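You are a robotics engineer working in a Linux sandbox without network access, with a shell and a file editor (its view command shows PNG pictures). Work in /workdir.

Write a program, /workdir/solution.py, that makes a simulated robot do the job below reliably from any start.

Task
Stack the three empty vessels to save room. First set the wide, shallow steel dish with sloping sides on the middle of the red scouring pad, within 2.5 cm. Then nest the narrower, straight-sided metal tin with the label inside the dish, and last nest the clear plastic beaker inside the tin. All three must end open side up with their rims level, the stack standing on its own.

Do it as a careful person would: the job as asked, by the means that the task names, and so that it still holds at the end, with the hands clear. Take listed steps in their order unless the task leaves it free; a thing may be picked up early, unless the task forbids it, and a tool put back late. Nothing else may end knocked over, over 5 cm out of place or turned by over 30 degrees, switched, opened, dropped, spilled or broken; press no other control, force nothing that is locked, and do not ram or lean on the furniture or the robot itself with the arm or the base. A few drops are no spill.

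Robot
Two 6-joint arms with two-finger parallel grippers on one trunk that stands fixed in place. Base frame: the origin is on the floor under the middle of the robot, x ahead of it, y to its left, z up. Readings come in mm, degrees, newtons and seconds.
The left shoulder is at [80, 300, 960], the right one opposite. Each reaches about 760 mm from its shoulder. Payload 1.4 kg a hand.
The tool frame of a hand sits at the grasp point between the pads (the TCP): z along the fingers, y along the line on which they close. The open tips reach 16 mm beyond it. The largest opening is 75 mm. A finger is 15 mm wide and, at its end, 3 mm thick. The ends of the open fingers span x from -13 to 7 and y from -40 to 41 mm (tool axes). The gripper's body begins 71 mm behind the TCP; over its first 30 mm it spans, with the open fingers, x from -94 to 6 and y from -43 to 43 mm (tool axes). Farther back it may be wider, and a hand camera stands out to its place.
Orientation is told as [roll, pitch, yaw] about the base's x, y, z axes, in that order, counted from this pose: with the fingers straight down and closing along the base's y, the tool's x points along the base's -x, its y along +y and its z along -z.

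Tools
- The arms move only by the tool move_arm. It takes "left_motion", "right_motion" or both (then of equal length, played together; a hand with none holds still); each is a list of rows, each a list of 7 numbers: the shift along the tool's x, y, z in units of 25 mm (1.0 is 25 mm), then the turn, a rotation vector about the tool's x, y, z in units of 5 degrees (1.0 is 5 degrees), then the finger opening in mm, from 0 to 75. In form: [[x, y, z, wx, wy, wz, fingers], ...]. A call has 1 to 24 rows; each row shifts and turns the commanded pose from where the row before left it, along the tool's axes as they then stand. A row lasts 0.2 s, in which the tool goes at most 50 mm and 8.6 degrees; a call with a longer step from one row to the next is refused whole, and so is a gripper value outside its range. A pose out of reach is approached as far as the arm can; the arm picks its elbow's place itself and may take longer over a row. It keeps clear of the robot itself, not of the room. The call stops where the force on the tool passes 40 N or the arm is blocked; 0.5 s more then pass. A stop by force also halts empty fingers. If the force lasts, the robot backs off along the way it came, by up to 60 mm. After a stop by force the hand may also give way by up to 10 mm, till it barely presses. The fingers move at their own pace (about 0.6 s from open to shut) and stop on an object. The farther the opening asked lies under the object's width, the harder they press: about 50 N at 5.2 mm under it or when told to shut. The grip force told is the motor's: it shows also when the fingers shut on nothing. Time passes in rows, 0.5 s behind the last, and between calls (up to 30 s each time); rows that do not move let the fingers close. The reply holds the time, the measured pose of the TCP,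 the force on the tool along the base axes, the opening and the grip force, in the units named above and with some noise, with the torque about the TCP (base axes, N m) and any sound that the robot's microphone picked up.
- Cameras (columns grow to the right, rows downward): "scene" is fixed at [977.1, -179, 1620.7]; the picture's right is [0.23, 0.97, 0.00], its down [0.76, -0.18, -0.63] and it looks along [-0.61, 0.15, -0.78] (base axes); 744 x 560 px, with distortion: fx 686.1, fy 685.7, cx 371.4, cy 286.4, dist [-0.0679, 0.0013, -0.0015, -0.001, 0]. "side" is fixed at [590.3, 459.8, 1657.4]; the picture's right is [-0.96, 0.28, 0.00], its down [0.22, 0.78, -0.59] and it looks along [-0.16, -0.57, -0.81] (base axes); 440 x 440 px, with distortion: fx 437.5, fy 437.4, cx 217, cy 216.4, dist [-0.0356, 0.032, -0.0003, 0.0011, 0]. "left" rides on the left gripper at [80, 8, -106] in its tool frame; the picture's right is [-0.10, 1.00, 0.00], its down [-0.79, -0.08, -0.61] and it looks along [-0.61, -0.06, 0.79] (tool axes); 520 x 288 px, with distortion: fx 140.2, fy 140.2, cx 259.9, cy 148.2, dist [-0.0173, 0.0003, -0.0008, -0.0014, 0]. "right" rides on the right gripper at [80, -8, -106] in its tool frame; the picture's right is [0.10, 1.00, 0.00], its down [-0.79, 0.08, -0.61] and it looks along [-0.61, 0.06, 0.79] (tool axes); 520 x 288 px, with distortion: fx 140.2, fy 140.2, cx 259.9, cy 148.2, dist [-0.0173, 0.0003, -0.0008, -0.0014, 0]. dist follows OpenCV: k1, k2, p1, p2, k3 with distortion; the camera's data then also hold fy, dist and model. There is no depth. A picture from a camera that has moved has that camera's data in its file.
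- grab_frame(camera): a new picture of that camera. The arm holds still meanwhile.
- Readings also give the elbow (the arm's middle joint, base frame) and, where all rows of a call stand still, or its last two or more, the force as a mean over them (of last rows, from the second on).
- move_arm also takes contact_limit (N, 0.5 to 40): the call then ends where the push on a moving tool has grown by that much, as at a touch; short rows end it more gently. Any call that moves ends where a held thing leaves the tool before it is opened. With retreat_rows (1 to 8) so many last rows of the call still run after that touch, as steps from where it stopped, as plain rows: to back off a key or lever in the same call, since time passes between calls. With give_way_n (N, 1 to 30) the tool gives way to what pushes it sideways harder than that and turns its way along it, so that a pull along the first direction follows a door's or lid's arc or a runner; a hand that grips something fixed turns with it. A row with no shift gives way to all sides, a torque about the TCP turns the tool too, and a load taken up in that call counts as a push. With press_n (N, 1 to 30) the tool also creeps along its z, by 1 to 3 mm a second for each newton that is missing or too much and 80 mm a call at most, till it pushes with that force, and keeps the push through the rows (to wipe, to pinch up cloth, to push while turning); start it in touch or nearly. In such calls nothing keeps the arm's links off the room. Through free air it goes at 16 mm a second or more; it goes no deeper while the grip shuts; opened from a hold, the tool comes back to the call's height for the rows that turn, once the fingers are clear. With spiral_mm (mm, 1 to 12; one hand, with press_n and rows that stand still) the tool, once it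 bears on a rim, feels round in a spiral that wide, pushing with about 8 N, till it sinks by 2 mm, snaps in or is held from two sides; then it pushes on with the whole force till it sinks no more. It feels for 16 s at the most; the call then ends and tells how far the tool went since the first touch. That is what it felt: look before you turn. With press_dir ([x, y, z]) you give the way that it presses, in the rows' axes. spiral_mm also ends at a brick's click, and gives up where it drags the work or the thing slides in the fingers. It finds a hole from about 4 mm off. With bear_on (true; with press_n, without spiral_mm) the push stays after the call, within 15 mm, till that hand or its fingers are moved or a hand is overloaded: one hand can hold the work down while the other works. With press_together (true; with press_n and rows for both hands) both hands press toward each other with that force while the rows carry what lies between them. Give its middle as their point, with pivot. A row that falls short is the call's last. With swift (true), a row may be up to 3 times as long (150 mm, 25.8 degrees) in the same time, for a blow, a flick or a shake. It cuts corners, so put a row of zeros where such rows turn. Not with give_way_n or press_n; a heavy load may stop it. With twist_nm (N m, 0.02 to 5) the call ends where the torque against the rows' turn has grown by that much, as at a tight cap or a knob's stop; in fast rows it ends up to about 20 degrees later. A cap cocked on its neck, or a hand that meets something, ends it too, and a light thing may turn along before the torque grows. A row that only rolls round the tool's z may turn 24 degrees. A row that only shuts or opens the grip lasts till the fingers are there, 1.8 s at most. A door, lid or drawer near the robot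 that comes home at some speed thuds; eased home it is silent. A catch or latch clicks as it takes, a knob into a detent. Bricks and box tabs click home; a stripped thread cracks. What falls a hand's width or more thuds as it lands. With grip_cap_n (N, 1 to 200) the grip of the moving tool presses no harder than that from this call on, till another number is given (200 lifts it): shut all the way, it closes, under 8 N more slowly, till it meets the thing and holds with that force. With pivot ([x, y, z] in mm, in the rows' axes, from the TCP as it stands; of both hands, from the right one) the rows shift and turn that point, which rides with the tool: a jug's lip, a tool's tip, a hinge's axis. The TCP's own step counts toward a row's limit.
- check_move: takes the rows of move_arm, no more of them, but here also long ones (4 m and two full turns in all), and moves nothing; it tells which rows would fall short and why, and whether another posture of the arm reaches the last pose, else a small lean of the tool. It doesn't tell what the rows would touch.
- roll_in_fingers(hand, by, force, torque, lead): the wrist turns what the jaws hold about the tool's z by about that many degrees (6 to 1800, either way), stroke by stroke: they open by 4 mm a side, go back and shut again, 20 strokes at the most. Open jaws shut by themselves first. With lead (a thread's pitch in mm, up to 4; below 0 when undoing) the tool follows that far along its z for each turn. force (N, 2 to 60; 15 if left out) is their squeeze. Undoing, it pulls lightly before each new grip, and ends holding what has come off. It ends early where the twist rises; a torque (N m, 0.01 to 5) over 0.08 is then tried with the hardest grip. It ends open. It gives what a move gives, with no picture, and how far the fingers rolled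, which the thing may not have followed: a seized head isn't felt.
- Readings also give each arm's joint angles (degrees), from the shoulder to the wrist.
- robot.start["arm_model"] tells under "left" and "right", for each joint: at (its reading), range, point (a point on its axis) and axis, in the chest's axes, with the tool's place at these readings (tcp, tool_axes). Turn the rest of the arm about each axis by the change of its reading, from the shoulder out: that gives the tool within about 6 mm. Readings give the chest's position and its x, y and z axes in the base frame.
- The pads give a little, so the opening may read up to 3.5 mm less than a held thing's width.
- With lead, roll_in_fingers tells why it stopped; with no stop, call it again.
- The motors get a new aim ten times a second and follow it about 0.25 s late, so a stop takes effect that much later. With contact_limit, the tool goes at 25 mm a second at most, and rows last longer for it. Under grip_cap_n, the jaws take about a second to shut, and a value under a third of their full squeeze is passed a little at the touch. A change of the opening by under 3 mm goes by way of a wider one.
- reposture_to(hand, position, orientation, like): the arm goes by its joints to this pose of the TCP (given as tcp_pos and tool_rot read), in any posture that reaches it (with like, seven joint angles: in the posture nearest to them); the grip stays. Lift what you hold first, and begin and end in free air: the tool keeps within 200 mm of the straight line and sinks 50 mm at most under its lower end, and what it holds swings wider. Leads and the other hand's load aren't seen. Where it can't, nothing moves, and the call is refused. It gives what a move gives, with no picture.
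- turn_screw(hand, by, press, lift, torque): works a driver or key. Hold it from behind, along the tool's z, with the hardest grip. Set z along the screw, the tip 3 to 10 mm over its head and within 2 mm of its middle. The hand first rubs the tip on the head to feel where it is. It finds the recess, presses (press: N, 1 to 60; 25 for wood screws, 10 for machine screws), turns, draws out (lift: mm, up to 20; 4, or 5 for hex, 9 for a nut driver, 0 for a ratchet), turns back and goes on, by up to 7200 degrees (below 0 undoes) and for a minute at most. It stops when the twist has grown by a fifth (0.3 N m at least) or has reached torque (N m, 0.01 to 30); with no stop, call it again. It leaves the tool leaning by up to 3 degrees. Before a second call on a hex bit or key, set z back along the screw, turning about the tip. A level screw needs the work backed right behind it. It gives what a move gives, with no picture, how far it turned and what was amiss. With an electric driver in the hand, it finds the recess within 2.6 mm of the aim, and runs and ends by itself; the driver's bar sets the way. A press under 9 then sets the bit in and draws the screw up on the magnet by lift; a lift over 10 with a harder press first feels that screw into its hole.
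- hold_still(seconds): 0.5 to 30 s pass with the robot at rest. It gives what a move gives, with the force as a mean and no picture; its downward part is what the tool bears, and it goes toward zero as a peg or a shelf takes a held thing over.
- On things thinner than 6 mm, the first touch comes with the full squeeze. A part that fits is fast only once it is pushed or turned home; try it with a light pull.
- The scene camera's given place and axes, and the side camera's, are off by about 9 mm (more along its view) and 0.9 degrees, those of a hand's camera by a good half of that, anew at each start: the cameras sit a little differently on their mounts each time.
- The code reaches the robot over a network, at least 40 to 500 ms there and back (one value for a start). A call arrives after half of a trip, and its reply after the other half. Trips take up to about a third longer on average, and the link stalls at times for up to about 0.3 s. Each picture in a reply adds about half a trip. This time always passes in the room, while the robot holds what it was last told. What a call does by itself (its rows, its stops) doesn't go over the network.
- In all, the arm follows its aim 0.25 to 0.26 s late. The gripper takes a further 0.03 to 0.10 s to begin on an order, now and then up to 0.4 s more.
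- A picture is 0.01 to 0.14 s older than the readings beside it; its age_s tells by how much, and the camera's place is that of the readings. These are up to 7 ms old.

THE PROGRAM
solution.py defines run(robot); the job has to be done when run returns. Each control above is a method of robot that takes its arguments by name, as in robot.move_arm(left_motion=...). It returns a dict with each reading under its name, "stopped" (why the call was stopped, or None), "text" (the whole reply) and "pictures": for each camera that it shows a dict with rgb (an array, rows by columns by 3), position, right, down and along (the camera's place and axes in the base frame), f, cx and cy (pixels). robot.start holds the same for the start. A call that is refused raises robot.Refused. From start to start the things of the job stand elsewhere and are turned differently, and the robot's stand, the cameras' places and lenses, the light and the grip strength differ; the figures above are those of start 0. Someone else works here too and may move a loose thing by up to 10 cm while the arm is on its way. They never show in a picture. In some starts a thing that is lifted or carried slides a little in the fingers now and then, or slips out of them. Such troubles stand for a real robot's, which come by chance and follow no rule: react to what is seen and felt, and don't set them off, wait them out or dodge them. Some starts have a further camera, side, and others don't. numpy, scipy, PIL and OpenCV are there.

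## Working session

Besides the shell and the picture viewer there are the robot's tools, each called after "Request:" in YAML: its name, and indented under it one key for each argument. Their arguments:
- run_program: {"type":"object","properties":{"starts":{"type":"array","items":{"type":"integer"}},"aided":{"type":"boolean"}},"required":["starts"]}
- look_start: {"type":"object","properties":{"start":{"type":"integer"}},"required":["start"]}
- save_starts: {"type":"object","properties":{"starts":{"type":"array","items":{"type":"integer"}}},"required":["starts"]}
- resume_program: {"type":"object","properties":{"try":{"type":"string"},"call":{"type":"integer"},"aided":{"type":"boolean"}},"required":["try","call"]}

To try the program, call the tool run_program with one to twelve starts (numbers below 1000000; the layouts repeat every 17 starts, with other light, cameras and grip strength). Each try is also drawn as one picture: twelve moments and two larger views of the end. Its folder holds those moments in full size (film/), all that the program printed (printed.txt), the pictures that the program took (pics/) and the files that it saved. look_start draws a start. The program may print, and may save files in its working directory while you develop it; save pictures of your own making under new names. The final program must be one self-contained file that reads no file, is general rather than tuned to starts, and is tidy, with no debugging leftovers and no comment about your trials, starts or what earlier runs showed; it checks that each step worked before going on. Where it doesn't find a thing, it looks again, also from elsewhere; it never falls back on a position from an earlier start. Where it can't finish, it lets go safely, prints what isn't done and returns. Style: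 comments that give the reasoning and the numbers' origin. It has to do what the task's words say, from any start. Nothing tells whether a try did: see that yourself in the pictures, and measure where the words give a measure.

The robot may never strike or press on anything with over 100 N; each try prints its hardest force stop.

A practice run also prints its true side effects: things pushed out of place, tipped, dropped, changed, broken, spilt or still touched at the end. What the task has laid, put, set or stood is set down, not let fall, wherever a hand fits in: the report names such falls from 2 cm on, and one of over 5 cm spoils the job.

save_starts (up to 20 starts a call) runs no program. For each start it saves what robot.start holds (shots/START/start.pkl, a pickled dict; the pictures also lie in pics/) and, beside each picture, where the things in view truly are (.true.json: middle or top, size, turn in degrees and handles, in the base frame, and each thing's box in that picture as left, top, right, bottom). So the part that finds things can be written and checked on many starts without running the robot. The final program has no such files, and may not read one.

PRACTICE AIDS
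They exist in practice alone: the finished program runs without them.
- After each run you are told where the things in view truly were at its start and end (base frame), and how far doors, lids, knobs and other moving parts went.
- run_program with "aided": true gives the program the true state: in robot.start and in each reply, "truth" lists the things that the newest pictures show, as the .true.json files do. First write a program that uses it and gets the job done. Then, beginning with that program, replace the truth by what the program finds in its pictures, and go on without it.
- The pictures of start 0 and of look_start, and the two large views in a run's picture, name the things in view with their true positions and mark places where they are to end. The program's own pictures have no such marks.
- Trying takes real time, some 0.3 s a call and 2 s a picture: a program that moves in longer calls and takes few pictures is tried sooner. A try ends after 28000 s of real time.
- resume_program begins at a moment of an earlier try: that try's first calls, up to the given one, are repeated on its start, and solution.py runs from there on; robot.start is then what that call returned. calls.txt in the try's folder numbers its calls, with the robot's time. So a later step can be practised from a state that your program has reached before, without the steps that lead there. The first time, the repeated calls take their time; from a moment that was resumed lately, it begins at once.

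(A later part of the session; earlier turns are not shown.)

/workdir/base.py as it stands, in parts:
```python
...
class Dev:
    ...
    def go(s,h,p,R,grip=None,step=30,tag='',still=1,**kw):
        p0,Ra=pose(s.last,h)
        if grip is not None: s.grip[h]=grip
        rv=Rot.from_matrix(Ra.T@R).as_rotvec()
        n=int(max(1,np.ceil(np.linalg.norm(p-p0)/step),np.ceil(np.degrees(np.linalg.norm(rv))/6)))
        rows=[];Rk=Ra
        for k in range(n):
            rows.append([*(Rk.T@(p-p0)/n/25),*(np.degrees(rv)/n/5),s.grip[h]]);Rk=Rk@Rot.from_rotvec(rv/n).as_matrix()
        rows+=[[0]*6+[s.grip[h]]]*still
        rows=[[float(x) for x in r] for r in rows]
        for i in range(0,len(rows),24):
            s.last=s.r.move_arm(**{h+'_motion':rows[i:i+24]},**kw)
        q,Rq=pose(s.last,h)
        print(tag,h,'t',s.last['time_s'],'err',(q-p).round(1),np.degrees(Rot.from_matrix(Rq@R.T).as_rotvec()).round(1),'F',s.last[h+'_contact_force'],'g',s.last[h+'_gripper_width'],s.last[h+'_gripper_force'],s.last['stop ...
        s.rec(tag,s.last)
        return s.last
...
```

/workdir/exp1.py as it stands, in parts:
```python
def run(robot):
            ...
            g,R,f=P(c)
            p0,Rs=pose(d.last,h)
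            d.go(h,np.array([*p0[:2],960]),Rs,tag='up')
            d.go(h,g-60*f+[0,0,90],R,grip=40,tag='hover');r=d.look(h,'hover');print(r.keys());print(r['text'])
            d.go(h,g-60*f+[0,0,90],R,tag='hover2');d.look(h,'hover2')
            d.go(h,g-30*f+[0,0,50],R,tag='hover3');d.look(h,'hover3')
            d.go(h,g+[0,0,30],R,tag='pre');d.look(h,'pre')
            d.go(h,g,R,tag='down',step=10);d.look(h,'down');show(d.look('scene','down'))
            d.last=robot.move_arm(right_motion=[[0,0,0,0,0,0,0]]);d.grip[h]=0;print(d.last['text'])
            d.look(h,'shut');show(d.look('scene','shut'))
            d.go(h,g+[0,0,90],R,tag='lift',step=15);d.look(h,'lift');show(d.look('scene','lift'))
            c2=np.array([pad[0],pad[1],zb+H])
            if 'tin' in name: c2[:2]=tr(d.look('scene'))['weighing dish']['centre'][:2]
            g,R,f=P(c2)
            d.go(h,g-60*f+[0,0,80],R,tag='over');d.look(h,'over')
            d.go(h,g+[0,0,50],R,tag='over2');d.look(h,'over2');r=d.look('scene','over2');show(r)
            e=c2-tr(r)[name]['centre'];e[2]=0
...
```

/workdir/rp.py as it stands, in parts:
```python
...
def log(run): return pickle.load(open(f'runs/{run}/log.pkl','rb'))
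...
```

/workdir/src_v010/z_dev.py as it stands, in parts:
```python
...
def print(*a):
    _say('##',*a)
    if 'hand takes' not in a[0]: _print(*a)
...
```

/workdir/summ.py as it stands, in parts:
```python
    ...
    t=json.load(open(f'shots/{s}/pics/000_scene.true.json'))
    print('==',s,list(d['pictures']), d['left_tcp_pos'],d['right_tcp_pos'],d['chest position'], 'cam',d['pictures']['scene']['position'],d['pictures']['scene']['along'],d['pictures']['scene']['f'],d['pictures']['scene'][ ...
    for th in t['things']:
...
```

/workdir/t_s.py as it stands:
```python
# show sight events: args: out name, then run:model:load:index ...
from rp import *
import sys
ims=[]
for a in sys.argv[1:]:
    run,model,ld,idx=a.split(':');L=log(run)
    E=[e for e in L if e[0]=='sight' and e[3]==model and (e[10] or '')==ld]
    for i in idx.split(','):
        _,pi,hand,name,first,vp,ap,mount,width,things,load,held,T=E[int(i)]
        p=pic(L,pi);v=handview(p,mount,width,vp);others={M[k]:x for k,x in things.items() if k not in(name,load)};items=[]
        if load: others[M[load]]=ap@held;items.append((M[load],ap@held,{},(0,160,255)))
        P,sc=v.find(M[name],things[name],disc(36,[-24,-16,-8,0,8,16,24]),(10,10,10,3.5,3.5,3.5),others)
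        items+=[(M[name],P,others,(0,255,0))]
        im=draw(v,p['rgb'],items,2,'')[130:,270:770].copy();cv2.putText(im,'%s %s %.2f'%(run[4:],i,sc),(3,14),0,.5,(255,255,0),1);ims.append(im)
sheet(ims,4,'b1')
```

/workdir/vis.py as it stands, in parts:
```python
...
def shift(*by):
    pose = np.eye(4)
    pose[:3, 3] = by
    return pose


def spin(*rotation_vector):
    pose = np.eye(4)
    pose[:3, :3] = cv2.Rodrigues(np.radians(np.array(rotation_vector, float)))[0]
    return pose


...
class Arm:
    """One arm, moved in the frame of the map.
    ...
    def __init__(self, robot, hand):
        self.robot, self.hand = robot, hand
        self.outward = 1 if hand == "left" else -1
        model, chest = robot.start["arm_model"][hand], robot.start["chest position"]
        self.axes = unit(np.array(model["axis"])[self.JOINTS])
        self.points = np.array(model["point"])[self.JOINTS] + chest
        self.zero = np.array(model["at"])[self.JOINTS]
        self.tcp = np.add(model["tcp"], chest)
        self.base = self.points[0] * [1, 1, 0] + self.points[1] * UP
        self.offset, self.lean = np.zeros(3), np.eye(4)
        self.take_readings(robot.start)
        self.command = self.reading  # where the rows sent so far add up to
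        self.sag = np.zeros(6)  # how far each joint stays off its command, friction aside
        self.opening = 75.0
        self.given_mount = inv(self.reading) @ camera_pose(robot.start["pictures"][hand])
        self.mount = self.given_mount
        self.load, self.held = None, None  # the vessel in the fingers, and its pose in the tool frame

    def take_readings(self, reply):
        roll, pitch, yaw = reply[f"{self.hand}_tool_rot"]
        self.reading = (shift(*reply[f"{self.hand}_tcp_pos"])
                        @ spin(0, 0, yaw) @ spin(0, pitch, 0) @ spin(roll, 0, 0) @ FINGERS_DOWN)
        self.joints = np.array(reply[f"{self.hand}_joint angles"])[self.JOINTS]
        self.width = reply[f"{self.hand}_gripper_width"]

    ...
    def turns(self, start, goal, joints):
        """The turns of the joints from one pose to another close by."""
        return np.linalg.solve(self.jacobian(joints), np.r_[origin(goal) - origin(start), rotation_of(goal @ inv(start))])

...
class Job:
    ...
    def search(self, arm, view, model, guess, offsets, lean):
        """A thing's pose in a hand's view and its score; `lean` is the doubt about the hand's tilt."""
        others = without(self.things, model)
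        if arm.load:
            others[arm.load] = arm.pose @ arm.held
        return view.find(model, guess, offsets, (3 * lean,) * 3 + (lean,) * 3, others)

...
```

```bash
cd /workdir; for s in 37 35; do echo == $s; grep -v "settle\|went\|mount" runs/011_start$s/dev.txt | cut -c1-230 | sed 's/beaker\[.*//' | head -24; done
```

```text
== 37
  13.6 survey pad[609, 60, 809] t0.0 dish[524, -94, 840] t0.0 tin[578, -330, 855] t0.0 
  13.6   true pad[616, 60, 800, 809] t0 dish[529, -94, 800, 841] t0 tin[584, -332, 800, 855] t0 
  13.6 plan dish left -1 45 None
  34.4  sight dish 0.47 n6  corr [-7.   2.6 -3.4] [ 1.2 -1.2 -1.6] off [-7.  3. -3.] [ 1.2 -1.2 -1.6]  dish[529, -94, 800, 841] t0
  40.2  sight dish 0.51 n6 moved corr [-0.2  0.2  1.2] [-0.1 -0.4 -0. ] off [-7.  3. -2.] [ 1.1 -1.6 -1.6]  dish[589, -80, 800, 841] t0
  40.2 plan dish left -1 50 None
  43.6  sight dish 0.52 n3  corr [1.  0.1 0.6] [-0.1  0.1  0.1] off [-6.  3. -2.] [ 1.  -1.5 -1.5]  dish[589, -80, 800, 841] t0
  46.9  sight dish 0.58 n3  corr [1.1 3.4 0.8] [-0.4 -0.3  0.4] off [-5.  6. -1.] [ 0.6 -1.8 -1.1]  dish[589, -80, 800, 841] t0
  46.9 ## The left hand takes the dish to the pad.
  52.5   fingers 0 -> 3.9 moved [ 0.7 -0.6  0. ] dish[591, -85, 800, 845] t2 tin[584, -332, 800, 855] t0 
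  54.4  load 0.73 w 3.9 d [-4.  -1.5  4.5] [-2.8 -0.4  0.5] dish[589, -83, 820, 865] t1
  57.9  load 0.61 w 3.9 d [ 0.6 -0.3  0.7] [-0.4  0.1  0.6] dish[546, 36, 833, 877] t2
  57.9  sight pad 0.56 n3  corr [-33.2 -14.8  13.7] [-0.6 -1.   0.4] off [-38.  -9.  13.] [-0.  -2.8 -0.7] | load rel [-96.7 -32.9  80.4] tilt [-0.9 -0.5] | dish[546, 36, 833, 877] t2 pad[616, 60, 800, 809] t0
  65.6  load 0.73 w 3.9 d [-0.4  0.3 -0.4] [ 0.3  0.1 -0.4] dish[645, 71, 808, 854] t2
  67.8    down [ 3.  -2.1 13.6] want 10.1 got 2.5 dish[647, 71, 807, 852] t2
  70.9   fingers 23.9 -> 24.0 moved [-0.2 -0.5  0.1] dish[648, 71, 809, 850] t0 tin[584, -332, 800, 855] t0 
  77.7 survey pad[610, 60, 809] t0.0 dish[641, 70, 850] t0.0 tin[578, -329, 855] t0.0 
  77.7   true pad[617, 60, 800, 809] t0 dish[648, 71, 809, 850] t0 tin[584, -332, 800, 855] t0 
  77.7 plan dish left -1 50 [518. -98. 840.]
  89.2  sight dish 0.61 n3  corr [ 27.6  12.9 -12. ] [ 1.   0.5 -1. ] off [-11.   4.   1.] [ 1.  -2.4 -1.7]  dish[648, 71, 809, 850] t0
  92.2  sight dish 0.60 n3  corr [ 0.9 -0.4 -0.2] [ 0.1  0.4 -0. ] off [-10.   4.   1.] [ 1.2 -2.  -1.8]  dish[648, 71, 809, 850] t0
  92.2 ## The left hand takes the dish aside.
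  99.4   fingers 0 -> 4.8 moved [ 0.1  0.1 -0.1] dish[649, 67, 808, 854] t2 tin[584, -332, 800, 855] t0 
 101.3  load 0.69 w 4.8 d [-1.4 -1.3  0.6] [-0.3 -0.5  2.1] dish[646, 68, 829, 875] t2
== 35
  12.7 survey pad[688, -32, 809] t0.0 dish[549, -192, 840] t0.0 tin[660, -457, 855] t0.0 
  12.7   true pad[682, -31, 800, 809] t0 dish[543, -193, 800, 841] t0 tin[655, -461, 800, 855] t0 
  12.7 plan dish right -1 55 None
  32.0  sight dish 0.51 n3  corr [ 3.6 -0.4  0.7] [ 1.4 -0.3 -2. ] off [ 4. -0.  1.] [ 1.4 -0.3 -2. ]  dish[543, -193, 800, 841] t0
  35.1  sight dish 0.47 n6  corr [ 0.2  0.3 -0.2] [ 0.  -0.1 -0.1] off [ 4. -0.  1.] [ 1.4 -0.4 -2.1]  dish[543, -193, 800, 841] t0
  35.1 ## The right hand takes the dish to the pad.
  40.8   fingers 0 -> 4.9 moved [-0.2  0.4 -1.1] dish[548, -194, 800, 844] t2 tin[655, -461, 800, 855] t0 
  42.6  load 0.61 w 4.9 d [-3.2 -1.7  0.1] [ 0.1 -0.9  2.4] dish[547, -194, 826, 871] t2
  45.6  load 0.61 w 4.9 d [ 0.3 -0.3 -0.3] [-0.3  0.5  0. ] dish[629, -70, 835, 877] t0
  45.6  sight pad 0.84 n3  corr [-32.4 -20.2   4.5] [-0.6 -1.8  0.2] off [-29. -20.   5.] [ 0.8 -2.2 -1.9] | load rel [-85.3 -57.1  72.1] tilt [-1.2 -0.6] | dish[629, -70, 835, 877] t0 pad[682, -31, 800, 809] t0
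  51.0  load 0.65 w 4.3 d [-0.2 -0.   0.6] [-1.  -3.3 -0. ] dish[705, -15, 813, 857] t1
  52.8  load 0.61 w 4.3 d [0.1 0.1 0.2] [-0.1 -0.4  0.2] dish[691, -18, 813, 859] t2
  56.0  load 0.60 w 4.3 d [-0.9  0.2  1.7] [-1.4  0.8 -1.2] dish[690, -18, 813, 860] t3
  56.0  load 0.59 w 4.3 d [-0.1 -0.  -0.1] [-0.  -0.1 -0. ] dish[690, -18, 813, 860] t3
  56.0  load 0.60 w 4.3 d [ 0.1 -0.   0. ] [-0.1 -0.   0.1] dish[690, -18, 813, 860] t3
  56.0  load 0.61 w 4.3 d [-0.  -0.  -0.1] [-0. -0. -0.] dish[690, -18, 813, 860] t3
  56.0 ## Trouble: the dish does not come to lie over the pad.
  58.2   fingers 0 -> 4.3 moved [-1.  -0.5  1.2] dish[690, -18, 813, 861] t3 tin[655, -461, 800, 855] t0 
  63.5    down [-0.5 -0.7 15.4] want 15.0 got 16.1 dish[543, -186, 813, 856] t1
  65.1    down [-0.7  0.8  4.7] want 9.4 got 10.7 dish[543, -187, 803, 845] t1
  66.3    down [-0.1  0.1  2.2] want 3.0 got 2.5 dish[544, -187, 800, 842] t1
  67.4    down [1.5 0.3 1.9] want 3.0 got 0.3 dish[545, -186, 800, 843] t1
  68.6    down [2.8 0.9 2.1] want 3.0 got -0.2 dish[547, -186, 800, 843] t1
  71.5   fingers 24.3 -> 24.3 moved [ 1.5 -0.6  1.6] dish[547, -186, 800, 841] t0 tin[655, -461, 800, 855] t0 
```

```bash
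cd /workdir; python t_s.py 011_start37:pad:dish:0,1 011_start35:pad:dish:0 011_start38:pad:dish:0 011_start39:pad:dish:0,1 011_start41:pad:dish:0 011_start44:pad:dish:0
```

```text
(no output)
```

View /workdir/pics/b1.png

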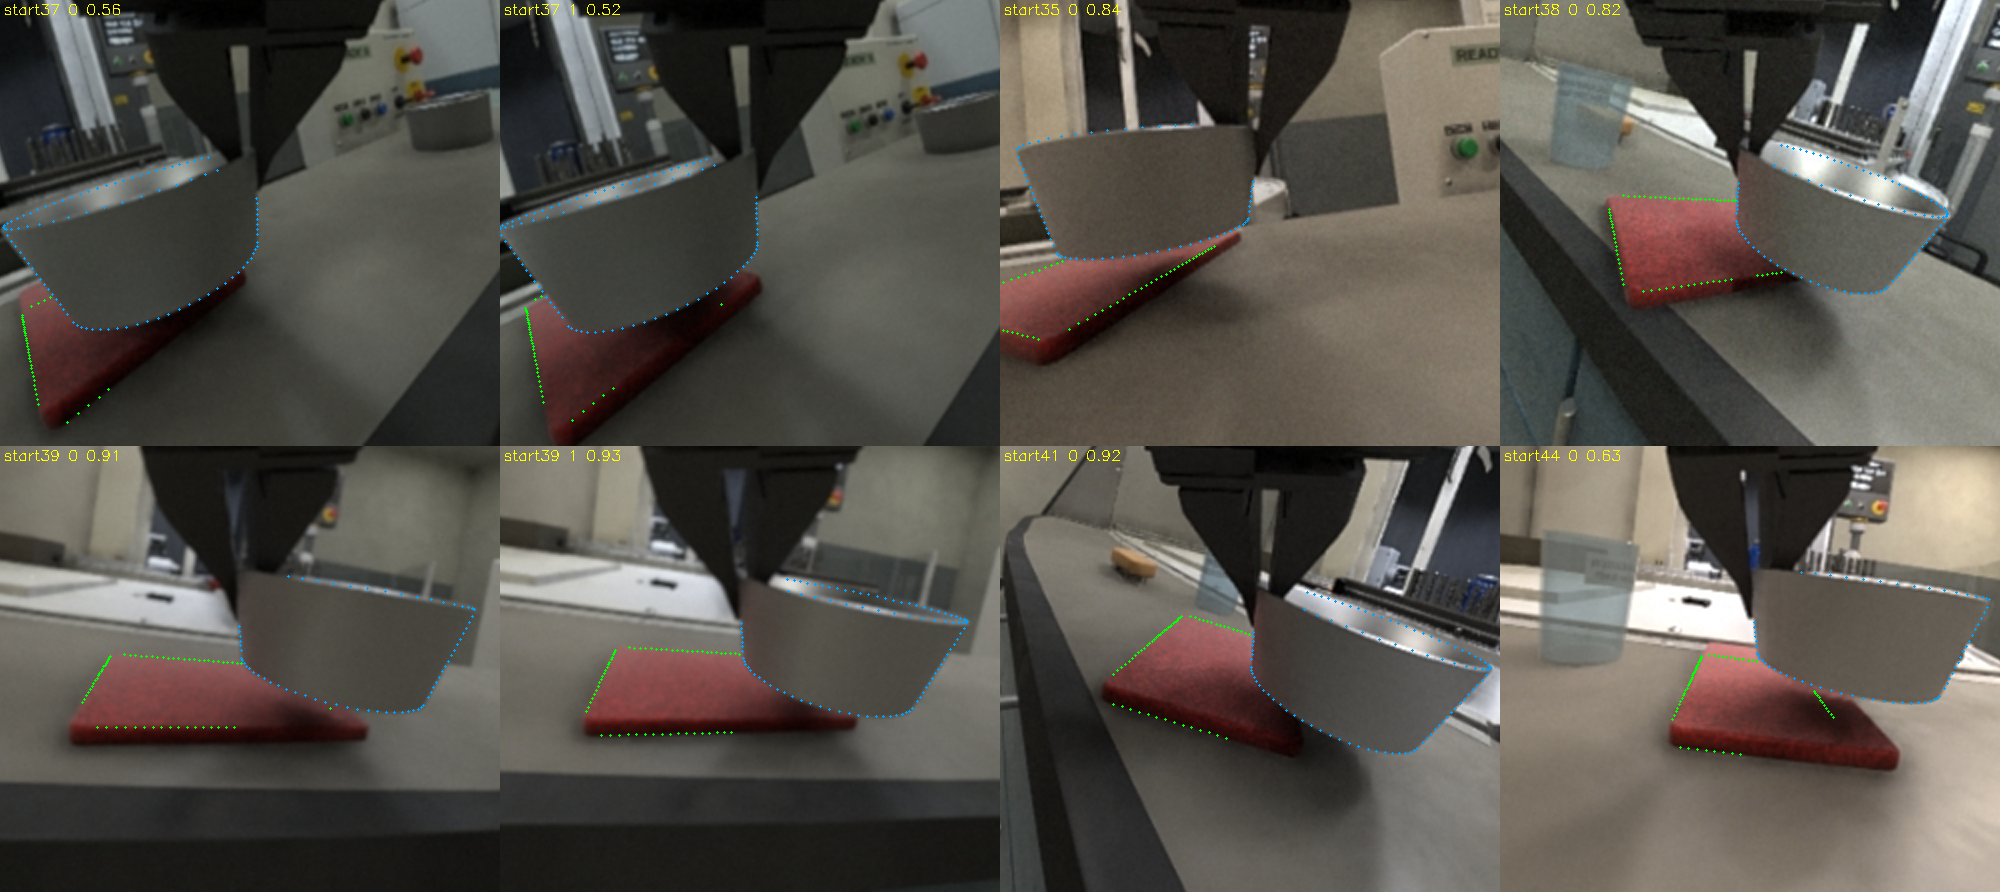

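```bash
cd /workdir; echo == 58; grep -v "mount" runs/011_start58/dev.txt | sed -n '/plan beaker/,$p' | cut -c1-250 | sed 's/dish\[[^]]*\] t[0-9.]* //g; s/pad\[[^]]*\] t[0-9.]* //g; s/brush.*//' | awk '!/no free/' | head -52; echo == 36; cut -c1-230 runs/011_start36/dev.txt | sed 's/tin\[.*//' | grep -v mount | head -42
```

```text
== 58
 126.1 plan beaker left 0 45 None
 139.5   went left [ 0.3  0.2 -2.1] 0.5
 139.5  sight beaker 0.53 n3  corr [-10.6   5.7  -2.7] [-0.7 -0.8  0.6] off [-11.   6.  -3.] [-0.7 -0.8  0.6]  beaker[647, 226, 800, 885] t0
 142.9   settle n1 [-0.3 -0.7 -0.3] 0.5 st474
 142.9  sight beaker 0.43 n6  corr [ 3.7 -1.6 -0.3] [ 0.1  0.2 -0.1] off [-7.  4. -3.] [-0.6 -0.7  0.6]  beaker[647, 226, 800, 885] t0
 142.9 ## The left hand takes the beaker to the tin.
 148.5   settle n3 [ 1.8 -0.6  2.8] 0.6 st470
 150.8   settle n0 [ 0.5 -0.1 -0.2] 0.2 st462
 152.2   fingers 0 -> 59.0 moved [ 0.1  0.3 -0.1] tin[561, 88, 825, 881] t1 beaker[646, 221, 800, 886] t1
 154.1  load 0.44 w 59.0 d [ 6.3 -0.7 -6.1] [-0.2 -3.5 -0.1] beaker[646, 221, 823, 910] t1
 157.4   went left [-2.6  0.7  0.3] 0.2
 157.4  load 0.44 w 59.0 d [-0.2  0.5 -2.3] [ 0.8  0.6 -0.5] beaker[519, 199, 908, 995] t2
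 157.4  sight tin 0.55 n3  corr [-0.4 18.7 15.4] [0.  5.6 0. ] off [-7. 23. 12.] [-0.6  4.9  0.5] | load rel [-47.4 130.9 132.1] tilt [ 6.3 -2. ] | beaker[519, 199, 908, 995] t2 tin[561, 88, 825, 881] t1
 161.0   went left [ 4.1 -0.8  2.4] 0.5
 162.7   settle n1 [-1.2  0.3  0.9] 0.0 st434
 162.7  load 0.54 w 59.0 d [ 0.4 -0.3 -0.7] [-0.8 -0.3  0.6] beaker[571, 68, 870, 963] t6
 162.7  sight tin 0.23 n3  corr [-6.   4.  -1.4] [ 0.1 -0.1 -0.1] off [-13.  27.  11.] [-0.5  4.8  0.4] | load rel [-7.9  4.  97. ] tilt [-0.7 -0.6] | beaker[571, 68, 870, 963] t6 tin[562, 85, 817, 888] t9
 166.2   settle n2 [ 0.6 -0.9  1.4] 0.3 st444
 166.2  load 0.52 w 59.0 d [0.1 0.2 0.4] [-0.  -0.2  0.1] beaker[579, 61, 872, 965] t6
 166.2  sight tin 0.17 n3  corr [ 0.3  0.8 -1.4] [-0.1  0.1  0.1] off [-13.  28.  10.] [-0.5  4.9  0.5] | load rel [ 1.1 -0.5 97. ] tilt [-0.4 -0.1] | beaker[579, 61, 872, 965] t6 tin[562, 85, 817, 888] t9
 168.6    down [ 4.3 -1.6 57.5] want 15.0 got 6.9 beaker[583, 59, 866, 960] t7
 170.5    down [ 1.3 -0.2 73.3] want -20.0 got -15.8 beaker[579, 60, 881, 973] t6
 170.5 ## Trouble: the beaker met something 57 mm above its place.
 171.8   fingers 0 -> 59.0 moved [0.  0.  0.2] tin[563, 84, 814, 890] t12 beaker[579, 60, 881, 973] t6
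 175.5   went left [-0.5 -1.7  1.5] 0.2
 177.4    down [-1.4  0.3 12.4] want 15.0 got 18.1 beaker[656, 228, 810, 897] t1
 179.1    down [-1.3  0.4  5. ] want 6.4 got 7.4 beaker[656, 228, 803, 890] t2
 180.4    down [-0.8  0.3  3.3] want 3.0 got 1.7 beaker[657, 228, 801, 888] t1
 181.7    down [1.3 0.3 1.7] want 3.0 got 1.6 beaker[659, 228, 800, 886] t1
 183.0    down [3.5 0.1 1.8] want 3.0 got -0.1 beaker[661, 227, 800, 886] t1
 186.2   fingers 72 -> 72.0 moved [-0.1  0.   0. ] tin[563, 84, 814, 890] t12 beaker[662, 228, 800, 885] t0
 192.2   went left [-41.4  16.6  -1. ] 0.7
 196.2   went left [-1.8 -1.6 -0.1] 0.6
 199.9   went right [-9.8 -4.7 -8.6] 2.4
 203.9   went right [-7.4  3.   0.6] 1.4
 203.9 survey tin[567, 79, 880] t0.0 beaker[663, 227, 885] t0.0 
 203.9   true tin[563, 84, 814, 890] t12 beaker[662, 228, 800, 885] t0 
 203.9 plan beaker left 0 50 None
 230.3   went left [-0.9  3.6 -3.7] 0.4
 230.3  sight beaker 0.48 n6  corr [ 2.1  2.  -0.5] [ 0.2  1.5 -0.3] off [-5.  6. -4.] [-0.3  0.9  0.3]  beaker[662, 228, 800, 885] t0
 236.3   settle n1 [ 0.2  0.6 -0.6] 0.3 st458
 236.3  sight beaker 0.42 n6  corr [-0.4 -1.6 -0.6] [-0.1  0.1  0.1] off [-5.  5. -4.] [-0.4  1.   0.4]  beaker[662, 228, 800, 885] t0
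 236.3 ## The left hand takes the beaker to the tin.
 240.6   settle n2 [-0.3 -0.3  0.2] 0.0 st454
 242.6   settle n0 [-0.7  0.  -0.6] 0.1 st446
 244.1   fingers 0 -> 59.4 moved [0.1 0.1 0. ] tin[563, 84, 814, 890] t12 beaker[662, 224, 800, 885] t0
 246.0  load 0.48 w 59.4 d [ 3.1 -1.2 -3.8] [-0.   0.7 -0.2] beaker[662, 224, 827, 912] t0
 249.6   went left [1.  0.5 1.4] 0.4
 249.6  load 0.48 w 59.4 d [0.  0.  0.4] [ 0.3  0.1 -0.4] beaker[530, 190, 909, 996] t1
 249.6  sight tin 0.55 n3  corr [-15.9  33.  -14.9] [ 2.5 -8.6 -3.1] off [-21.  37. -19.] [ 2.1 -7.6 -2.7] | load rel [-60.1 146.4 100. ] tilt [-6.   7.6] | beaker[530, 190, 909, 996] t1 tin[563, 84, 814, 890] t12
 253.3   went left [-1.3 -1.1  0.4] 0.5
 257.9   settle n3 [-0.7  0.5 -1.6] 0.2 st497
== 36
   3.0   went left [ 1.9  0.2 -3.7] 2.4
   6.2   went left [-5.7 -2.   2.2] 1.2
   9.4   went right [28.3  3.2 -2.7] 8.8
  12.6   went right [-17.5   4.3   3.8] 4.5
  12.6 survey pad[508, 196, 809] t0.0 dish[525, -10, 840] t0.0 
  12.6   true pad[505, 179, 800, 809] t0 dish[522, -25, 800, 841] t0 
  12.6 plan dish left 1 40 None
  33.6   went left [ 0.1  1.8 -3.3] 0.8
  33.6  sight dish 0.61 n3  corr [ 6.9 22.4 -9.7] [ 0.2  3.3 -1.1] off [  7.  22. -10.] [ 0.2  3.3 -1.1]  dish[522, -25, 800, 841] t0
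  37.1   settle n1 [-1.1  0.7 -0.5] 0.4 st427
  37.1  sight dish 0.68 n3  corr [-0.9  0.2 -0.6] [-0.2  0.2  0.1] off [  6.  23. -10.] [-0.1  3.5 -1. ]  dish[522, -25, 800, 841] t0
  37.1 ## The left hand takes the dish to the pad.
  38.7   settle n1 [-0.2  0.4 -1.1] 0.4 st426
  40.7   settle n0 [ 0.1  1.  -2.7] 0.3 st418
  42.2   fingers 0 -> 4.7 moved [-1.8  0.1 -2.4] dish[524, -25, 800, 841] t0 
  44.0  load 0.76 w 4.7 d [-5.3  1.   0.9] [1.  1.  0.7] dish[522, -24, 821, 864] t1
  47.5   went left [-1.9 -0.7  0.4] 0.5
  47.5  load 0.75 w 4.7 d [-0.1  0.  -0.4] [ 0.  -0.4  0.2] dish[451, 136, 838, 881] t1
  47.5  sight pad 0.94 n3  corr [-31.5  -3.    7. ] [ 0.3 -1.6  0.2] off [-25.  20.  -3.] [ 0.2  1.9 -0.8] | load rel [-84.1 -42.6  77. ] tilt [-1.7 -0.1] | dish[451, 136, 838, 881] t1 pad[505, 179, 800, 809] t0
  50.0   went left [-0.5  0.8 -0.8] 0.5
  53.2   settle n2 [-0.3 -0.3 -0.6] 0.2 st346
  53.2  load 0.75 w 4.7 d [ 0.   0.2 -0.1] [-0.   0.1  0.1] dish[533, 177, 813, 856] t2
  54.7    down [ 1.2 -0.  12.2] want 3.0 got -1.2 dish[535, 177, 814, 857] t1
  55.9    down [ 3.3 -0.1 13.4] want 3.0 got -1.2 dish[537, 177, 816, 858] t0
  58.8   fingers 24.7 -> 24.6 moved [ 2.4 -0.5  1.8] dish[537, 177, 809, 850] t0 
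  64.0   went left [ 0.6 -0.2  3.8] 1.1
  64.0 survey pad[505, 196, 809] t0.0 dish[543, 185, 850] t0.0 
  64.0   true pad[505, 179, 800, 809] t0 dish[537, 177, 809, 850] t0 
  64.0 plan dish right 1 55 None
  78.6   went right [-10.9 -13.7 -21.3] 6.6
  78.6  sight dish 0.49 n6  corr [ 17.5 -17.9 -26.7] [-2.   3.7  1.1] off [ 17. -18. -27.] [-2.   3.7  1.1]  dish[537, 177, 809, 850] t0
  87.4   settle n3 [ -6.6  -7.3 -12.2] 3.5 st474
  87.4 ## Trouble: the right camera does not see the dish.
  91.4   fingers 60.2 -> 60.1 moved [-0.2  0.1  0.1] dish[570, 190, 796, 858] t10 
  96.0   went left [-105.4  146.6   -3.2] 19.8
  96.0 ## Trouble: the left arm was stopped: row 1 steps farther than a row can; nothing moved.
  96.0 ## Trouble: the left arm was stopped: row 1 steps farther than a row can; nothing moved.
  96.0 ## Trouble: the left arm was stopped: row 1 steps farther than a row can; nothing moved.
  96.0 ## Trouble: the left arm was stopped: row 1 steps farther than a row can; nothing moved.
  96.0 ## Trouble: the left arm was stopped: row 1 steps farther than a row can; nothing moved.
  96.0 ## Trouble: the left arm was stopped: row 1 steps farther than a row can; nothing moved.
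  96.0 ## Trouble: the left arm was stopped: row 1 steps farther than a row can; nothing moved.
```

```bash
cd /workdir; python - <<'EOF'
from rp import *
L=log('011_start36')
for e in L:
    if e[0]=='move' and 'right_motion' in e[1] or e[0]=='move' and e[2]['time_s']>90:
        r=e[2];h='right' if 'right_motion' in e[1] else 'left'
        t=r['text'];extra=[l for l in t.split('\n') if not any(l.startswith(k) for k in('time_s','left_','right_','chest'))]
        print(r['time_s'],h,len(list(e[1].values())[0]),r[h+'_tcp_pos'],r[h+'_tool_rot'],np.delete(r[h+'_joint angles'],2),r[h+'_contact_force'],extra)
S=L[0][1];print(S['arm_model']['right']['range'],S['right_joint angles'],S['right_tcp_pos'],S['right_tool_rot'])
import glob,re
for f in sorted(glob.glob('runs/01*/dev.txt')):
    w=[l.split('went')[1].strip() for l in open(f) if 'went' in l][:4];print(f[5:-8],' | '.join(re.sub(r'\s+',' ',x.split(' ',1)[1]) for x in w))
EOF
```

```text
9.4 right 13 [528.3, -246.8, 962.3] [0.0, -13.8, 6.6] [ 6.5 47.1 41.4 77.7 90.  -0.1] [-16.4, -1.4, -10.0] ["right joints allow a turn about the tool's z of: [120.0, -120.0]"]
12.6 right 11 [312.9, -368.2, 983.8] [-0.3, -20.5, -14.7] [-14.9 -11.6 114.   57.1  90.2  -0.2] [4.2, -0.3, 2.4] ["right joints allow a turn about the tool's z of: [120.0, -120.0]"]
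77.3 right 24 [452.3, 120.1, 900.7] [-15.6, -47.3, 78.4] [ 46.   37.6  84.3   9.4  81.3 -21.5] [-6.7, -7.7, -1.1] ["right joints allow a turn about the tool's z of: [140.0, -90.0]"]
78.6 right 3 [458.3, 141.4, 897.2] [-17.0, -47.5, 83.1] [ 46.7  42.1  77.9  11.1  79.4 -24.1] [-5.2, -6.8, 0.6] ["right joints allow a turn about the tool's z of: [140.0, -90.0]"]
84.0 right 12 [470.1, 210.3, 888.2] [-22.1, -50.5, 87.1] [ 50.9  55.2  59.2  11.9  83.3 -22.2] [-1.7, -2.6, 0.7] ["right joints allow a turn about the tool's z of: [140.0, -90.0]"]
85.8 right 6 [472.8, 211.1, 888.3] [-23.4, -51.5, 87.8] [ 50.9  54.9  60.6   9.6  83.4 -22.1] [0.2, -0.7, -0.1] ["right joints allow a turn about the tool's z of: [140.0, -90.0]"]
87.4 right 5 [474.5, 215.8, 897.0] [-25.1, -52.9, 89.5] [ 50.9  54.6  60.4   8.3  83.2 -22.2] [0.1, 0.3, -1.3] ["right joints allow a turn about the tool's z of: [140.0, -90.0]"]
90.0 right 5 [473.5, 215.1, 893.4] [-24.7, -52.8, 89.2] [ 51.   54.7  60.9   7.9  83.1 -22.2] [1.2, 0.4, -0.2] ["right joints allow a turn about the tool's z of: [140.0, -90.0]"]
91.4 right 3 [473.3, 215.2, 893.5] [-24.8, -52.8, 89.3] [ 51.   54.7  61.    8.   83.2 -22.2] [1.2, 1.7, -0.7] ["right joints allow a turn about the tool's z of: [140.0, -90.0]"]
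93.6 right 8 [473.5, 215.4, 932.4] [-24.7, -52.7, 89.2] [ 51.   53.2  54.8  15.8  83.2 -22.2] [0.5, -0.7, -1.7] ["right joints allow a turn about the tool's z of: [140.0, -90.0]"]
96.0 left 14 [420.1, 267.0, 965.2] [8.4, -10.9, -4.4] [ 9.  19.8 84.  66.  99.3  4.5] [-4.3, 12.3, -2.3] ['left hand out of reach, approached as far as the arm can: row 9 (row 9: the arm would meet the other arm; short by 21.0 mm and 3.0 degrees)', "left joints allow a turn about the tool's z of: [0.0, -70.0]"]
103.1 right 24 [336.2, -347.9, 976.9] [0.3, -26.1, -11.5] [ -9.8 -12.8 117.8  48.8  90.4   1.6] [-1.1, 1.4, -0.6] ["right joints allow a turn about the tool's z of: [120.0, -120.0]"]
104.2 right 3 [330.0, -372.3, 978.1] [-0.1, -24.5, -15.0] [-1.490e+01 -1.150e+01  1.161e+02  5.090e+01  9.010e+01  1.000e-01] [-1.8, 1.6, -2.5] ["right joints allow a turn about the tool's z of: [120.0, -120.0]"]
[[-148.0, 173.0], [-88.0, 118.0], [0.0, 0.0], [2.0, 175.0], [-88.0, 88.0], [2.0, 178.0], [-118.0, 118.0]] [-0.2, 26.8, 0.0, 93.5, 59.5, 90.4, -0.3] [397.4, -302.7, 883.4] [-0.4, -0.2, 0.0]
010_start11 [-9.1 1.1 -2.7] 0.4 | [-1.1 0.7 1.4] 0.7 | [-8.4 -2. -1.6] 0.4 | [0.9 0.9 6. ] 0.4
010_start13 [17.1 -2.1 -4.8] 5.9 | [-14.3 -1.4 1.3] 3.3 | [-1. -0.8 -2.9] 1.6 | [-3.8 1.5 2.1] 0.7
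010_start14 [ 6.3 -1. -0.2] 3.4 | [-8.8 -2.1 -0.9] 1.8 | [-1.4 -1. -2.4] 1.5 | [-3.3 0.9 1.1] 0.9
010_start5 [-7.4 0.8 4.4] 0.6 | [-1.2 -0.5 -2.6] 0.2 | [-9.2 -1.1 -0.2] 0.3 | [0. 0.2 0.8] 0.3
010_start6 [-9.6 1.3 0. ] 0.1 | [0. 0.4 1.4] 0.1 | [-8.8 -1.2 0.4] 0.2 | [1.1 1.5 1.1] 0.3
010_start7 [-8.3 2.5 -0.9] 0.2 | [-0.2 -1.2 1.6] 0.3 | [11. 1.2 -3.9] 4.6 | [-11.1 2.5 0.9] 2.7
011_start35 [ 7.1 0. -5.7] 3.2 | [-6.8 -2.9 3.3] 1.4 | [-9.5 -1. 0.5] 0.2 | [0. 1.3 1. ] 0.4
011_start36 [ 1.9 0.2 -3.7] 2.4 | [-5.7 -2. 2.2] 1.2 | [28.3 3.2 -2.7] 8.8 | [-17.5 4.3 3.8] 4.5
011_start37 [-9.2 1.4 -2.2] 0.2 | [0.3 0.3 3.6] 0.7 | [-9.3 -0.3 -0.8] 0.3 | [-0.1 0.9 1.5] 0.3
011_start38 [-9.9 1.5 -1.1] 0.2 | [ 0.7 -0.3 2.7] 0.3 | [-7. -0.2 3.5] 0.5 | [-4.1 1.5 -4.2] 0.3
011_start39 [-8.3 0. 1.7] 0.2 | [-1.4 0.4 -0.4] 0.5 | [-6.9 -1.4 -0.8] 0.2 | [-3. 0.9 -1.3] 0.6
011_start41 [-9.1 1.7 -0.5] 0.2 | [-0.3 -0.9 2.7] 0.2 | [ 9.4 1.4 -6.6] 4.0 | [-10.1 2.6 2. ] 2.3
011_start44 [-8. 0. -2.] 0.2 | [ 1. 1.5 -0.3] 0.3 | [-9.2 -3. -0.8] 0.4 | [ 1.1 -1. 3.2] 0.4
011_start58 [-8.2 1.6 -0.9] 0.2 | [-0.6 -1. 1.9] 0.1 | [15.3 0.7 -1.9] 5.5 | [-13.5 5.4 0.6] 3.2
```

```bash
cd /workdir; cat > t_j2.py <<'EOF'
from rp import *
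import sys,glob
class R: pass
def lags(run):
    L=log(run);r=R();r.start=dict(L[0][1]);r.start['pictures']=L[0][2]
    arms={h:Arm(r,h) for h in('left','right')};out=[]
    for e in L:
        if e[0]!='move': continue
        h='right' if 'right_motion' in e[1] else 'left';a=arms[h]
        for row in e[1][h+'_motion']: a.command=a.command@shift(*np.array(row[:3])*25)@spin(*np.array(row[3:6])*5)
        a.take_readings(e[2])
        if e[2]['stopped']: a.command=a.reading
        extra=[l for l in e[2]['text'].split('\n') if not any(l.startswith(k) for k in('time_s','left_','right_','chest','left joints','right joints'))]
        out.append((e[2]['time_s'],h,a.joints.copy(),a.turns(a.reading,a.command,a.joints),np.array(e[2][h+'_contact_force']),extra,len(e[1][h+'_motion'])))
    return out
if __name__=='__main__':
    np.set_printoptions(suppress=True,linewidth=200)
    for t,h,j,l,f,x,n in lags('011_start36'):
        if h=='right' and t<95: print(t,n,j,l.round(1),f)
    print('first overlooks: wrist joint, lag')
    for d in sorted(glob.glob('runs/0[01][0189]_*')):
        try: o=lags(d[5:])
        except Exception as e: continue
        print(d[5:],end=' ')
        for hand in('left','right'):
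            t,h,j,l,f,x,n=[a for a in o if a[1]==hand][0];print('%.1f %+.1f F%.0f'%(j[3],l[3],norm(f)),end=' | ')
        big=[(t,h[0],int(np.abs(l).argmax()),float(j[np.abs(l).argmax()]),round(float(l[np.abs(l).argmax()]),1)) for t,h,j,l,f,x,n in o if np.abs(l).max()>3.2 and t>14 and n!=24]
        print(big[:4],sum(1 for a in o if a[5]))
EOF
python t_j2.py
```

```text
9.4 13 [ 6.5 47.1 41.4 77.7 90.  -0.1] [ 0.2  1.5 -3.  11.  -0.2 -0.1] [-16.4  -1.4 -10. ]
12.6 11 [-14.9 -11.6 114.   57.1  90.2  -0.2] [-0.3 -0.4  1.  -0.2 -0.3 -0.1] [ 4.2 -0.3  2.4]
77.3 24 [ 46.   37.6  84.3   9.4  81.3 -21.5] [ 0.2  0.8 -0.6  0.3 -0.2 -0.2] [-6.7 -7.7 -1.1]
78.6 3 [ 46.7  42.1  77.9  11.1  79.4 -24.1] [ 0.2  0.7 -0.2  0.1 -0.1 -0.2] [-5.2 -6.8  0.6]
84.0 12 [ 50.9  55.2  59.2  11.9  83.3 -22.2] [ 0.1  0.7 -0.  -0.7  0.2  0.3] [-1.7 -2.6  0.7]
85.8 6 [ 50.9  54.9  60.6   9.6  83.4 -22.1] [ 0.1 -1.1  0.3 -0.8  0.   0.1] [ 0.2 -0.7 -0.1]
87.4 5 [ 50.9  54.6  60.4   8.3  83.2 -22.2] [ 0.1 -0.8 -0.1 -0.7 -0.  -0. ] [ 0.1  0.3 -1.3]
90.0 5 [ 51.   54.7  60.9   7.9  83.1 -22.2] [ 0.2 -0.4 -0.2  0.3  0.3  0.1] [ 1.2  0.4 -0.2]
91.4 3 [ 51.   54.7  61.    8.   83.2 -22.2] [ 0.2 -0.3 -0.3  0.3  0.3  0.2] [ 1.2  1.7 -0.7]
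93.6 8 [ 51.   53.2  54.8  15.8  83.2 -22.2] [ 0.2 -1.  -0.3  0.3  0.2  0.2] [ 0.5 -0.7 -1.7]
first overlooks: wrist joint, lag
008_start1 83.5 +4.8 F14 | 87.6 +0.3 F12 | [] 0
008_start12 87.7 -0.1 F7 | 86.4 +1.1 F7 | [] 0
008_start16 83.9 +4.2 F16 | 88.0 -0.1 F2 | [] 0
008_start2 83.9 +4.4 F15 | 77.5 +11.9 F19 | [] 0
008_start5 87.8 -0.3 F7 | 87.6 +0.0 F9 | [] 0
008_start6 87.6 -0.1 F13 | 87.6 +0.1 F8 | [] 0
009_start1 83.4 +4.8 F13 | 86.6 +1.4 F8 | [(297.8, 'l', 3, 83.4, 5.7), (305.6, 'r', 2, 46.3, -7.2)] 1
009_start10 87.7 +0.4 F7 | 87.3 +0.7 F6 | [] 0
009_start12 87.2 +0.3 F10 | 87.3 +0.2 F7 | [] 0
009_start13 80.3 +8.0 F19 | 85.2 +2.9 F17 | [] 0
009_start15 87.7 -0.2 F8 | 87.8 -0.2 F5 | [] 0
009_start5 87.8 -0.3 F7 | 88.0 -0.5 F6 | [] 0
009_start6 87.3 +0.3 F8 | 87.6 +0.0 F9 | [] 0
009_start9 78.9 +9.5 F17 | 87.5 +0.1 F4 | [] 0
010_start11 87.2 +0.4 F10 | 86.5 +1.4 F12 | [] 0
010_start13 80.3 +8.0 F19 | 85.2 +2.8 F10 | [] 0
010_start14 84.3 +3.8 F13 | 85.5 +2.6 F15 | [] 1
010_start5 88.0 -0.3 F4 | 87.5 +0.1 F10 | [] 0
010_start6 87.0 +0.6 F12 | 86.9 +0.7 F8 | [] 0
010_start7 86.8 +0.8 F12 | 82.0 +6.1 F16 | [] 0
011_start35 83.3 +4.9 F14 | 87.3 +0.4 F8 | [(77.0, 'l', 3, 83.7, 5.3), (162.3, 'l', 3, 83.7, 6.0), (196.1, 'l', 3, 83.5, 6.6), (231.7, 'l', 3, 83.8, 6.3)] 0
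011_start36 84.0 +3.7 F12 | 77.7 +11.0 F19 | [(96.0, 'l', 2, 84.0, -26.4)] 1
011_start37 86.9 +0.8 F6 | 87.3 +0.3 F7 | [] 0
011_start38 86.9 +0.6 F8 | 87.9 -0.4 F3 | [] 0
011_start39 87.8 -0.2 F7 | 88.1 -0.2 F9 | [(225.4, 'l', 3, 12.2, 3.5), (226.9, 'l', 3, 12.2, 3.5), (228.4, 'l', 3, 12.2, 3.6), (230.7, 'l', 3, 11.8, 4.1)] 0
011_start41 86.5 +0.9 F11 | 81.9 +6.0 F15 | [] 0
011_start44 87.4 +0.6 F9 | 87.6 +0.5 F6 | [] 1
011_start58 87.0 +0.7 F8 | 81.8 +6.4 F11 | [(199.9, 'r', 3, 82.2, 4.1)] 1
```

```bash
cd /workdir; grep -v "mount" runs/011_start58/dev.txt | awk '$1>253' | cut -c1-250 | sed 's/dish\[[^]]*\] t[0-9.]* //g; s/pad\[[^]]*\] t[0-9.]* //g; s/brush.*//' | awk '!/no free/ && !/settle/ && !/fingers 0/' | cut -c1-215 | head -36; python - <<'EOF'
import glob,re,numpy as np
np.set_printoptions(suppress=True,linewidth=200)
rows={}
for f in sorted(glob.glob('runs/00[89]*/dev.txt')+glob.glob('runs/010*/dev.txt')):
    seen=set();hand=None;first=True
    for l in open(f):
        if ' plan ' in l: hand=l.split()[3];first=True
        if 'hand takes' in l: first=True
        m=re.search(r'sight (\w+) ([\d.]+) n\d+ (moved)? *corr \[(.*?)\] \[(.*?)\] off \[(.*?)\] \[(.*?)\]',l)
        if m:
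            k=('new' if hand not in seen else 'far' if first else 'near',m[1]+('L' if 'load rel' in l else ''));seen.add(hand);first=False
            rows.setdefault(k,[]).append(np.r_[np.array(m[4].split(),float),np.array(m[5].split(),float)])
for k in sorted(rows):
    a=np.array(rows[k]);h=np.hypot(a[:,0],a[:,1]);t=np.linalg.norm(a[:,3:],axis=1)
    print(k,len(a),'horiz',np.percentile(h,[50,90,100]).round(1),'z',np.percentile(abs(a[:,2]),[50,90,100]).round(1),'lean',np.percentile(t,[50,90,100]).round(1))
EOF
```

```text
 253.3   went left [-1.3 -1.1  0.4] 0.5
 257.9  load 0.51 w 59.4 d [ 0.2  0.6 -0. ] [ 0.1 -0.   0.1] beaker[584, 49, 900, 997] t10
 257.9  sight tin 0.09 n3  corr [-6.3 -8.4 -1.2] [ 0.   0.1 -0. ] off [-27.  29. -20.] [ 2.1 -7.5 -2.8] | load rel [-7.1 -7.6 94.4] tilt [0.3 0.1] | beaker[584, 49, 900, 997] t10 tin[563, 84, 814, 890] t12
 260.3    down [ 0.5 -0.2 47.5] want 15.0 got 14.0 beaker[586, 49, 885, 983] t10
 262.2    down [-1.6 -0.6 31.3] want 15.0 got 16.2 beaker[584, 49, 870, 967] t10
 264.1    down [ 4.4 -1.2 25.5] want 15.0 got 5.8 beaker[590, 46, 865, 961] t8
 266.0    down [ 4.  -0.9 49.4] want -20.0 got -23.9 beaker[590, 46, 889, 985] t8
 266.0 ## Trouble: the beaker met something 26 mm above its place.
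 271.2   went left [-1.6 -0.8 -0.5] 0.6
 273.1    down [-1.8  0.5 12. ] want 15.0 got 16.5 beaker[654, 228, 812, 899] t2
 274.4    down [-0.9  0.3  9. ] want 3.0 got 3.0 beaker[655, 228, 809, 896] t2
 275.6    down [-0.9  0.4  5.5] want 3.0 got 3.5 beaker[655, 228, 805, 892] t2
 276.9    down [-0.1  0.2  4.1] want 3.0 got 1.4 beaker[656, 228, 804, 891] t2
 278.2    down [-0.3  0.3  0.2] want 3.0 got 3.9 beaker[655, 228, 800, 887] t2
 279.5    down [0.9 0.2 0.2] want 3.0 got 0.0 beaker[656, 228, 800, 887] t2
 280.8    down [ 2.3 -0.2 -0.1] want 3.0 got 0.3 beaker[658, 228, 799, 887] t2
 283.9   fingers 72 -> 72.4 moved [0.  0.2 0. ] tin[563, 84, 814, 890] t12 beaker[660, 228, 800, 885] t0
 290.5   went left [-9.1 -0.6  1.8] 0.7
 293.8   went left [ 0.3 -2.5  1.1] 0.6
 296.4   went right [ 4.3 -0.7 -4. ] 0.7
 299.6   went right [-5.3  1.3  2.6] 1.3
 299.6 survey tin[567, 78, 880] t0.0 beaker[661, 228, 885] t0.0 
 299.6   true tin[563, 84, 814, 890] t12 beaker[660, 228, 800, 885] t0 
 299.6 plan beaker left 0 45 None
 326.2   went left [ 1.8  4.  -1.2] 0.3
 326.2  sight beaker 0.50 n3  corr [-5.4  3.   0.6] [ 0.7 -1.7 -0.7] off [-11.   7.  -3.] [ 0.3 -0.7 -0.3]  beaker[660, 228, 800, 885] t0
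 329.7  sight beaker 0.47 n6  corr [ 2.3 -1.4  1. ] [-0.2  0.1  0.2] off [-8.  6. -3.] [ 0.  -0.6 -0.1]  beaker[660, 228, 800, 885] t0
 329.7 ## The left hand takes the beaker to the tin.
 345.2  load 0.44 w 58.3 d [ 7.7 -0.  -1. ] [-0.2 -4.9  0.1] beaker[660, 224, 814, 906] t5
 348.9   went left [-0.2 -1.4 -0. ] 0.5
 348.9  load 0.45 w 58.3 d [ 0.5  0.1 -3.1] [ 0.6 -0.6 -0.5] beaker[530, 187, 908, 995] t2
 348.9  sight tin 0.65 n3  corr [-10.2  22.9 -15.7] [ 2.8 -6.9 -2.3] off [-18.  29. -18.] [ 2.8 -7.6 -2.4] | load rel [-57.4 135.3  99.5] tilt [-5.3  7.1] | beaker[530, 187, 908, 995] t2 tin[563, 84, 814, 890] t12
 352.3   went left [-50.2  21.4   5. ] 0.7
 356.9  load 0.57 w 57.6 d [-2.3  1.2 -6.3] [ 0.5 -2.   0.1] beaker[537, 77, 900, 998] t9
 356.9  sight tin 0.19 n3  corr [-9.2  7.2 -0.2] [-0.2  0.1  0.2] off [-28.  36. -18.] [ 2.6 -7.5 -2.2] | load rel [-57.4  29.9  96. ] tilt [-0.8  0.2] | beaker[537, 77, 900, 998] t9 tin[563, 84, 814, 890] t12
 361.9  load 0.55 w 57.6 d [-0.2 -0.1 -0.3] [-0.2 -0.5  0.1] beaker[534, 78, 902, 1001] t10
('far', 'beaker') 51 horiz [ 4.5 12.  30.5] z [ 4.3 20.8 30.3] lean [1.7 4.2 6.1]
('far', 'dish') 6 horiz [ 4.9 15.1 18.8] z [ 3.5  9.  11.4] lean [2.3 4.  4.6]
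('far', 'dishL') 6 horiz [ 7.9 13.6 17.6] z [2.6 4.2 5. ] lean [0.5 0.9 1.2]
('far', 'padL') 6 horiz [ 6.  11.1 11.5] z [1. 2. 2.] lean [0.6 1.1 1.3]
('far', 'tin') 30 horiz [ 7.4 11.9 23.2] z [ 1.9  5.4 16. ] lean [0.5 2.2 5.9]
('far', 'tinL') 6 horiz [ 6.4 12.3 14.2] z [1.6 4.6 5.6] lean [2.  4.7 6.7]
('near', 'beaker') 82 horiz [ 4.4 11.4 39.2] z [ 2.8 12.3 20.8] lean [0.9 3.5 8. ]
('near', 'dish') 29 horiz [2.4 5.1 6.5] z [0.4 2.2 4.1] lean [0.4 0.7 1. ]
('near', 'dishL') 72 horiz [ 1.3  7.6 24.6] z [ 0.6  2.6 12.4] lean [0.3 0.7 6.9]
('near', 'padL') 57 horiz [ 3.1  9.7 24.8] z [0.8 3.8 9.8] lean [0.2 0.9 2.6]
('near', 'tin') 36 horiz [ 1.6  5.2 14.9] z [0.8 1.8 5.6] lean [0.3 0.7 4.5]
('near', 'tinL') 42 horiz [ 3.5 10.1 16.3] z [ 1.4  5.9 19.3] lean [0.9 1.7 4.4]
('new', 'beaker') 7 horiz [16.4 21.9 21.9] z [ 7.6 16.9 26. ] lean [2.1 4.2 4.3]
('new', 'dish') 21 horiz [12.3 24.7 28.4] z [ 6.8 11.6 19.1] lean [2.4 3.7 3.8]
('new', 'tin') 5 horiz [11.7 12.4 12.5] z [ 1.5 14.  20.2] lean [1.2 4.8 6.3]
```

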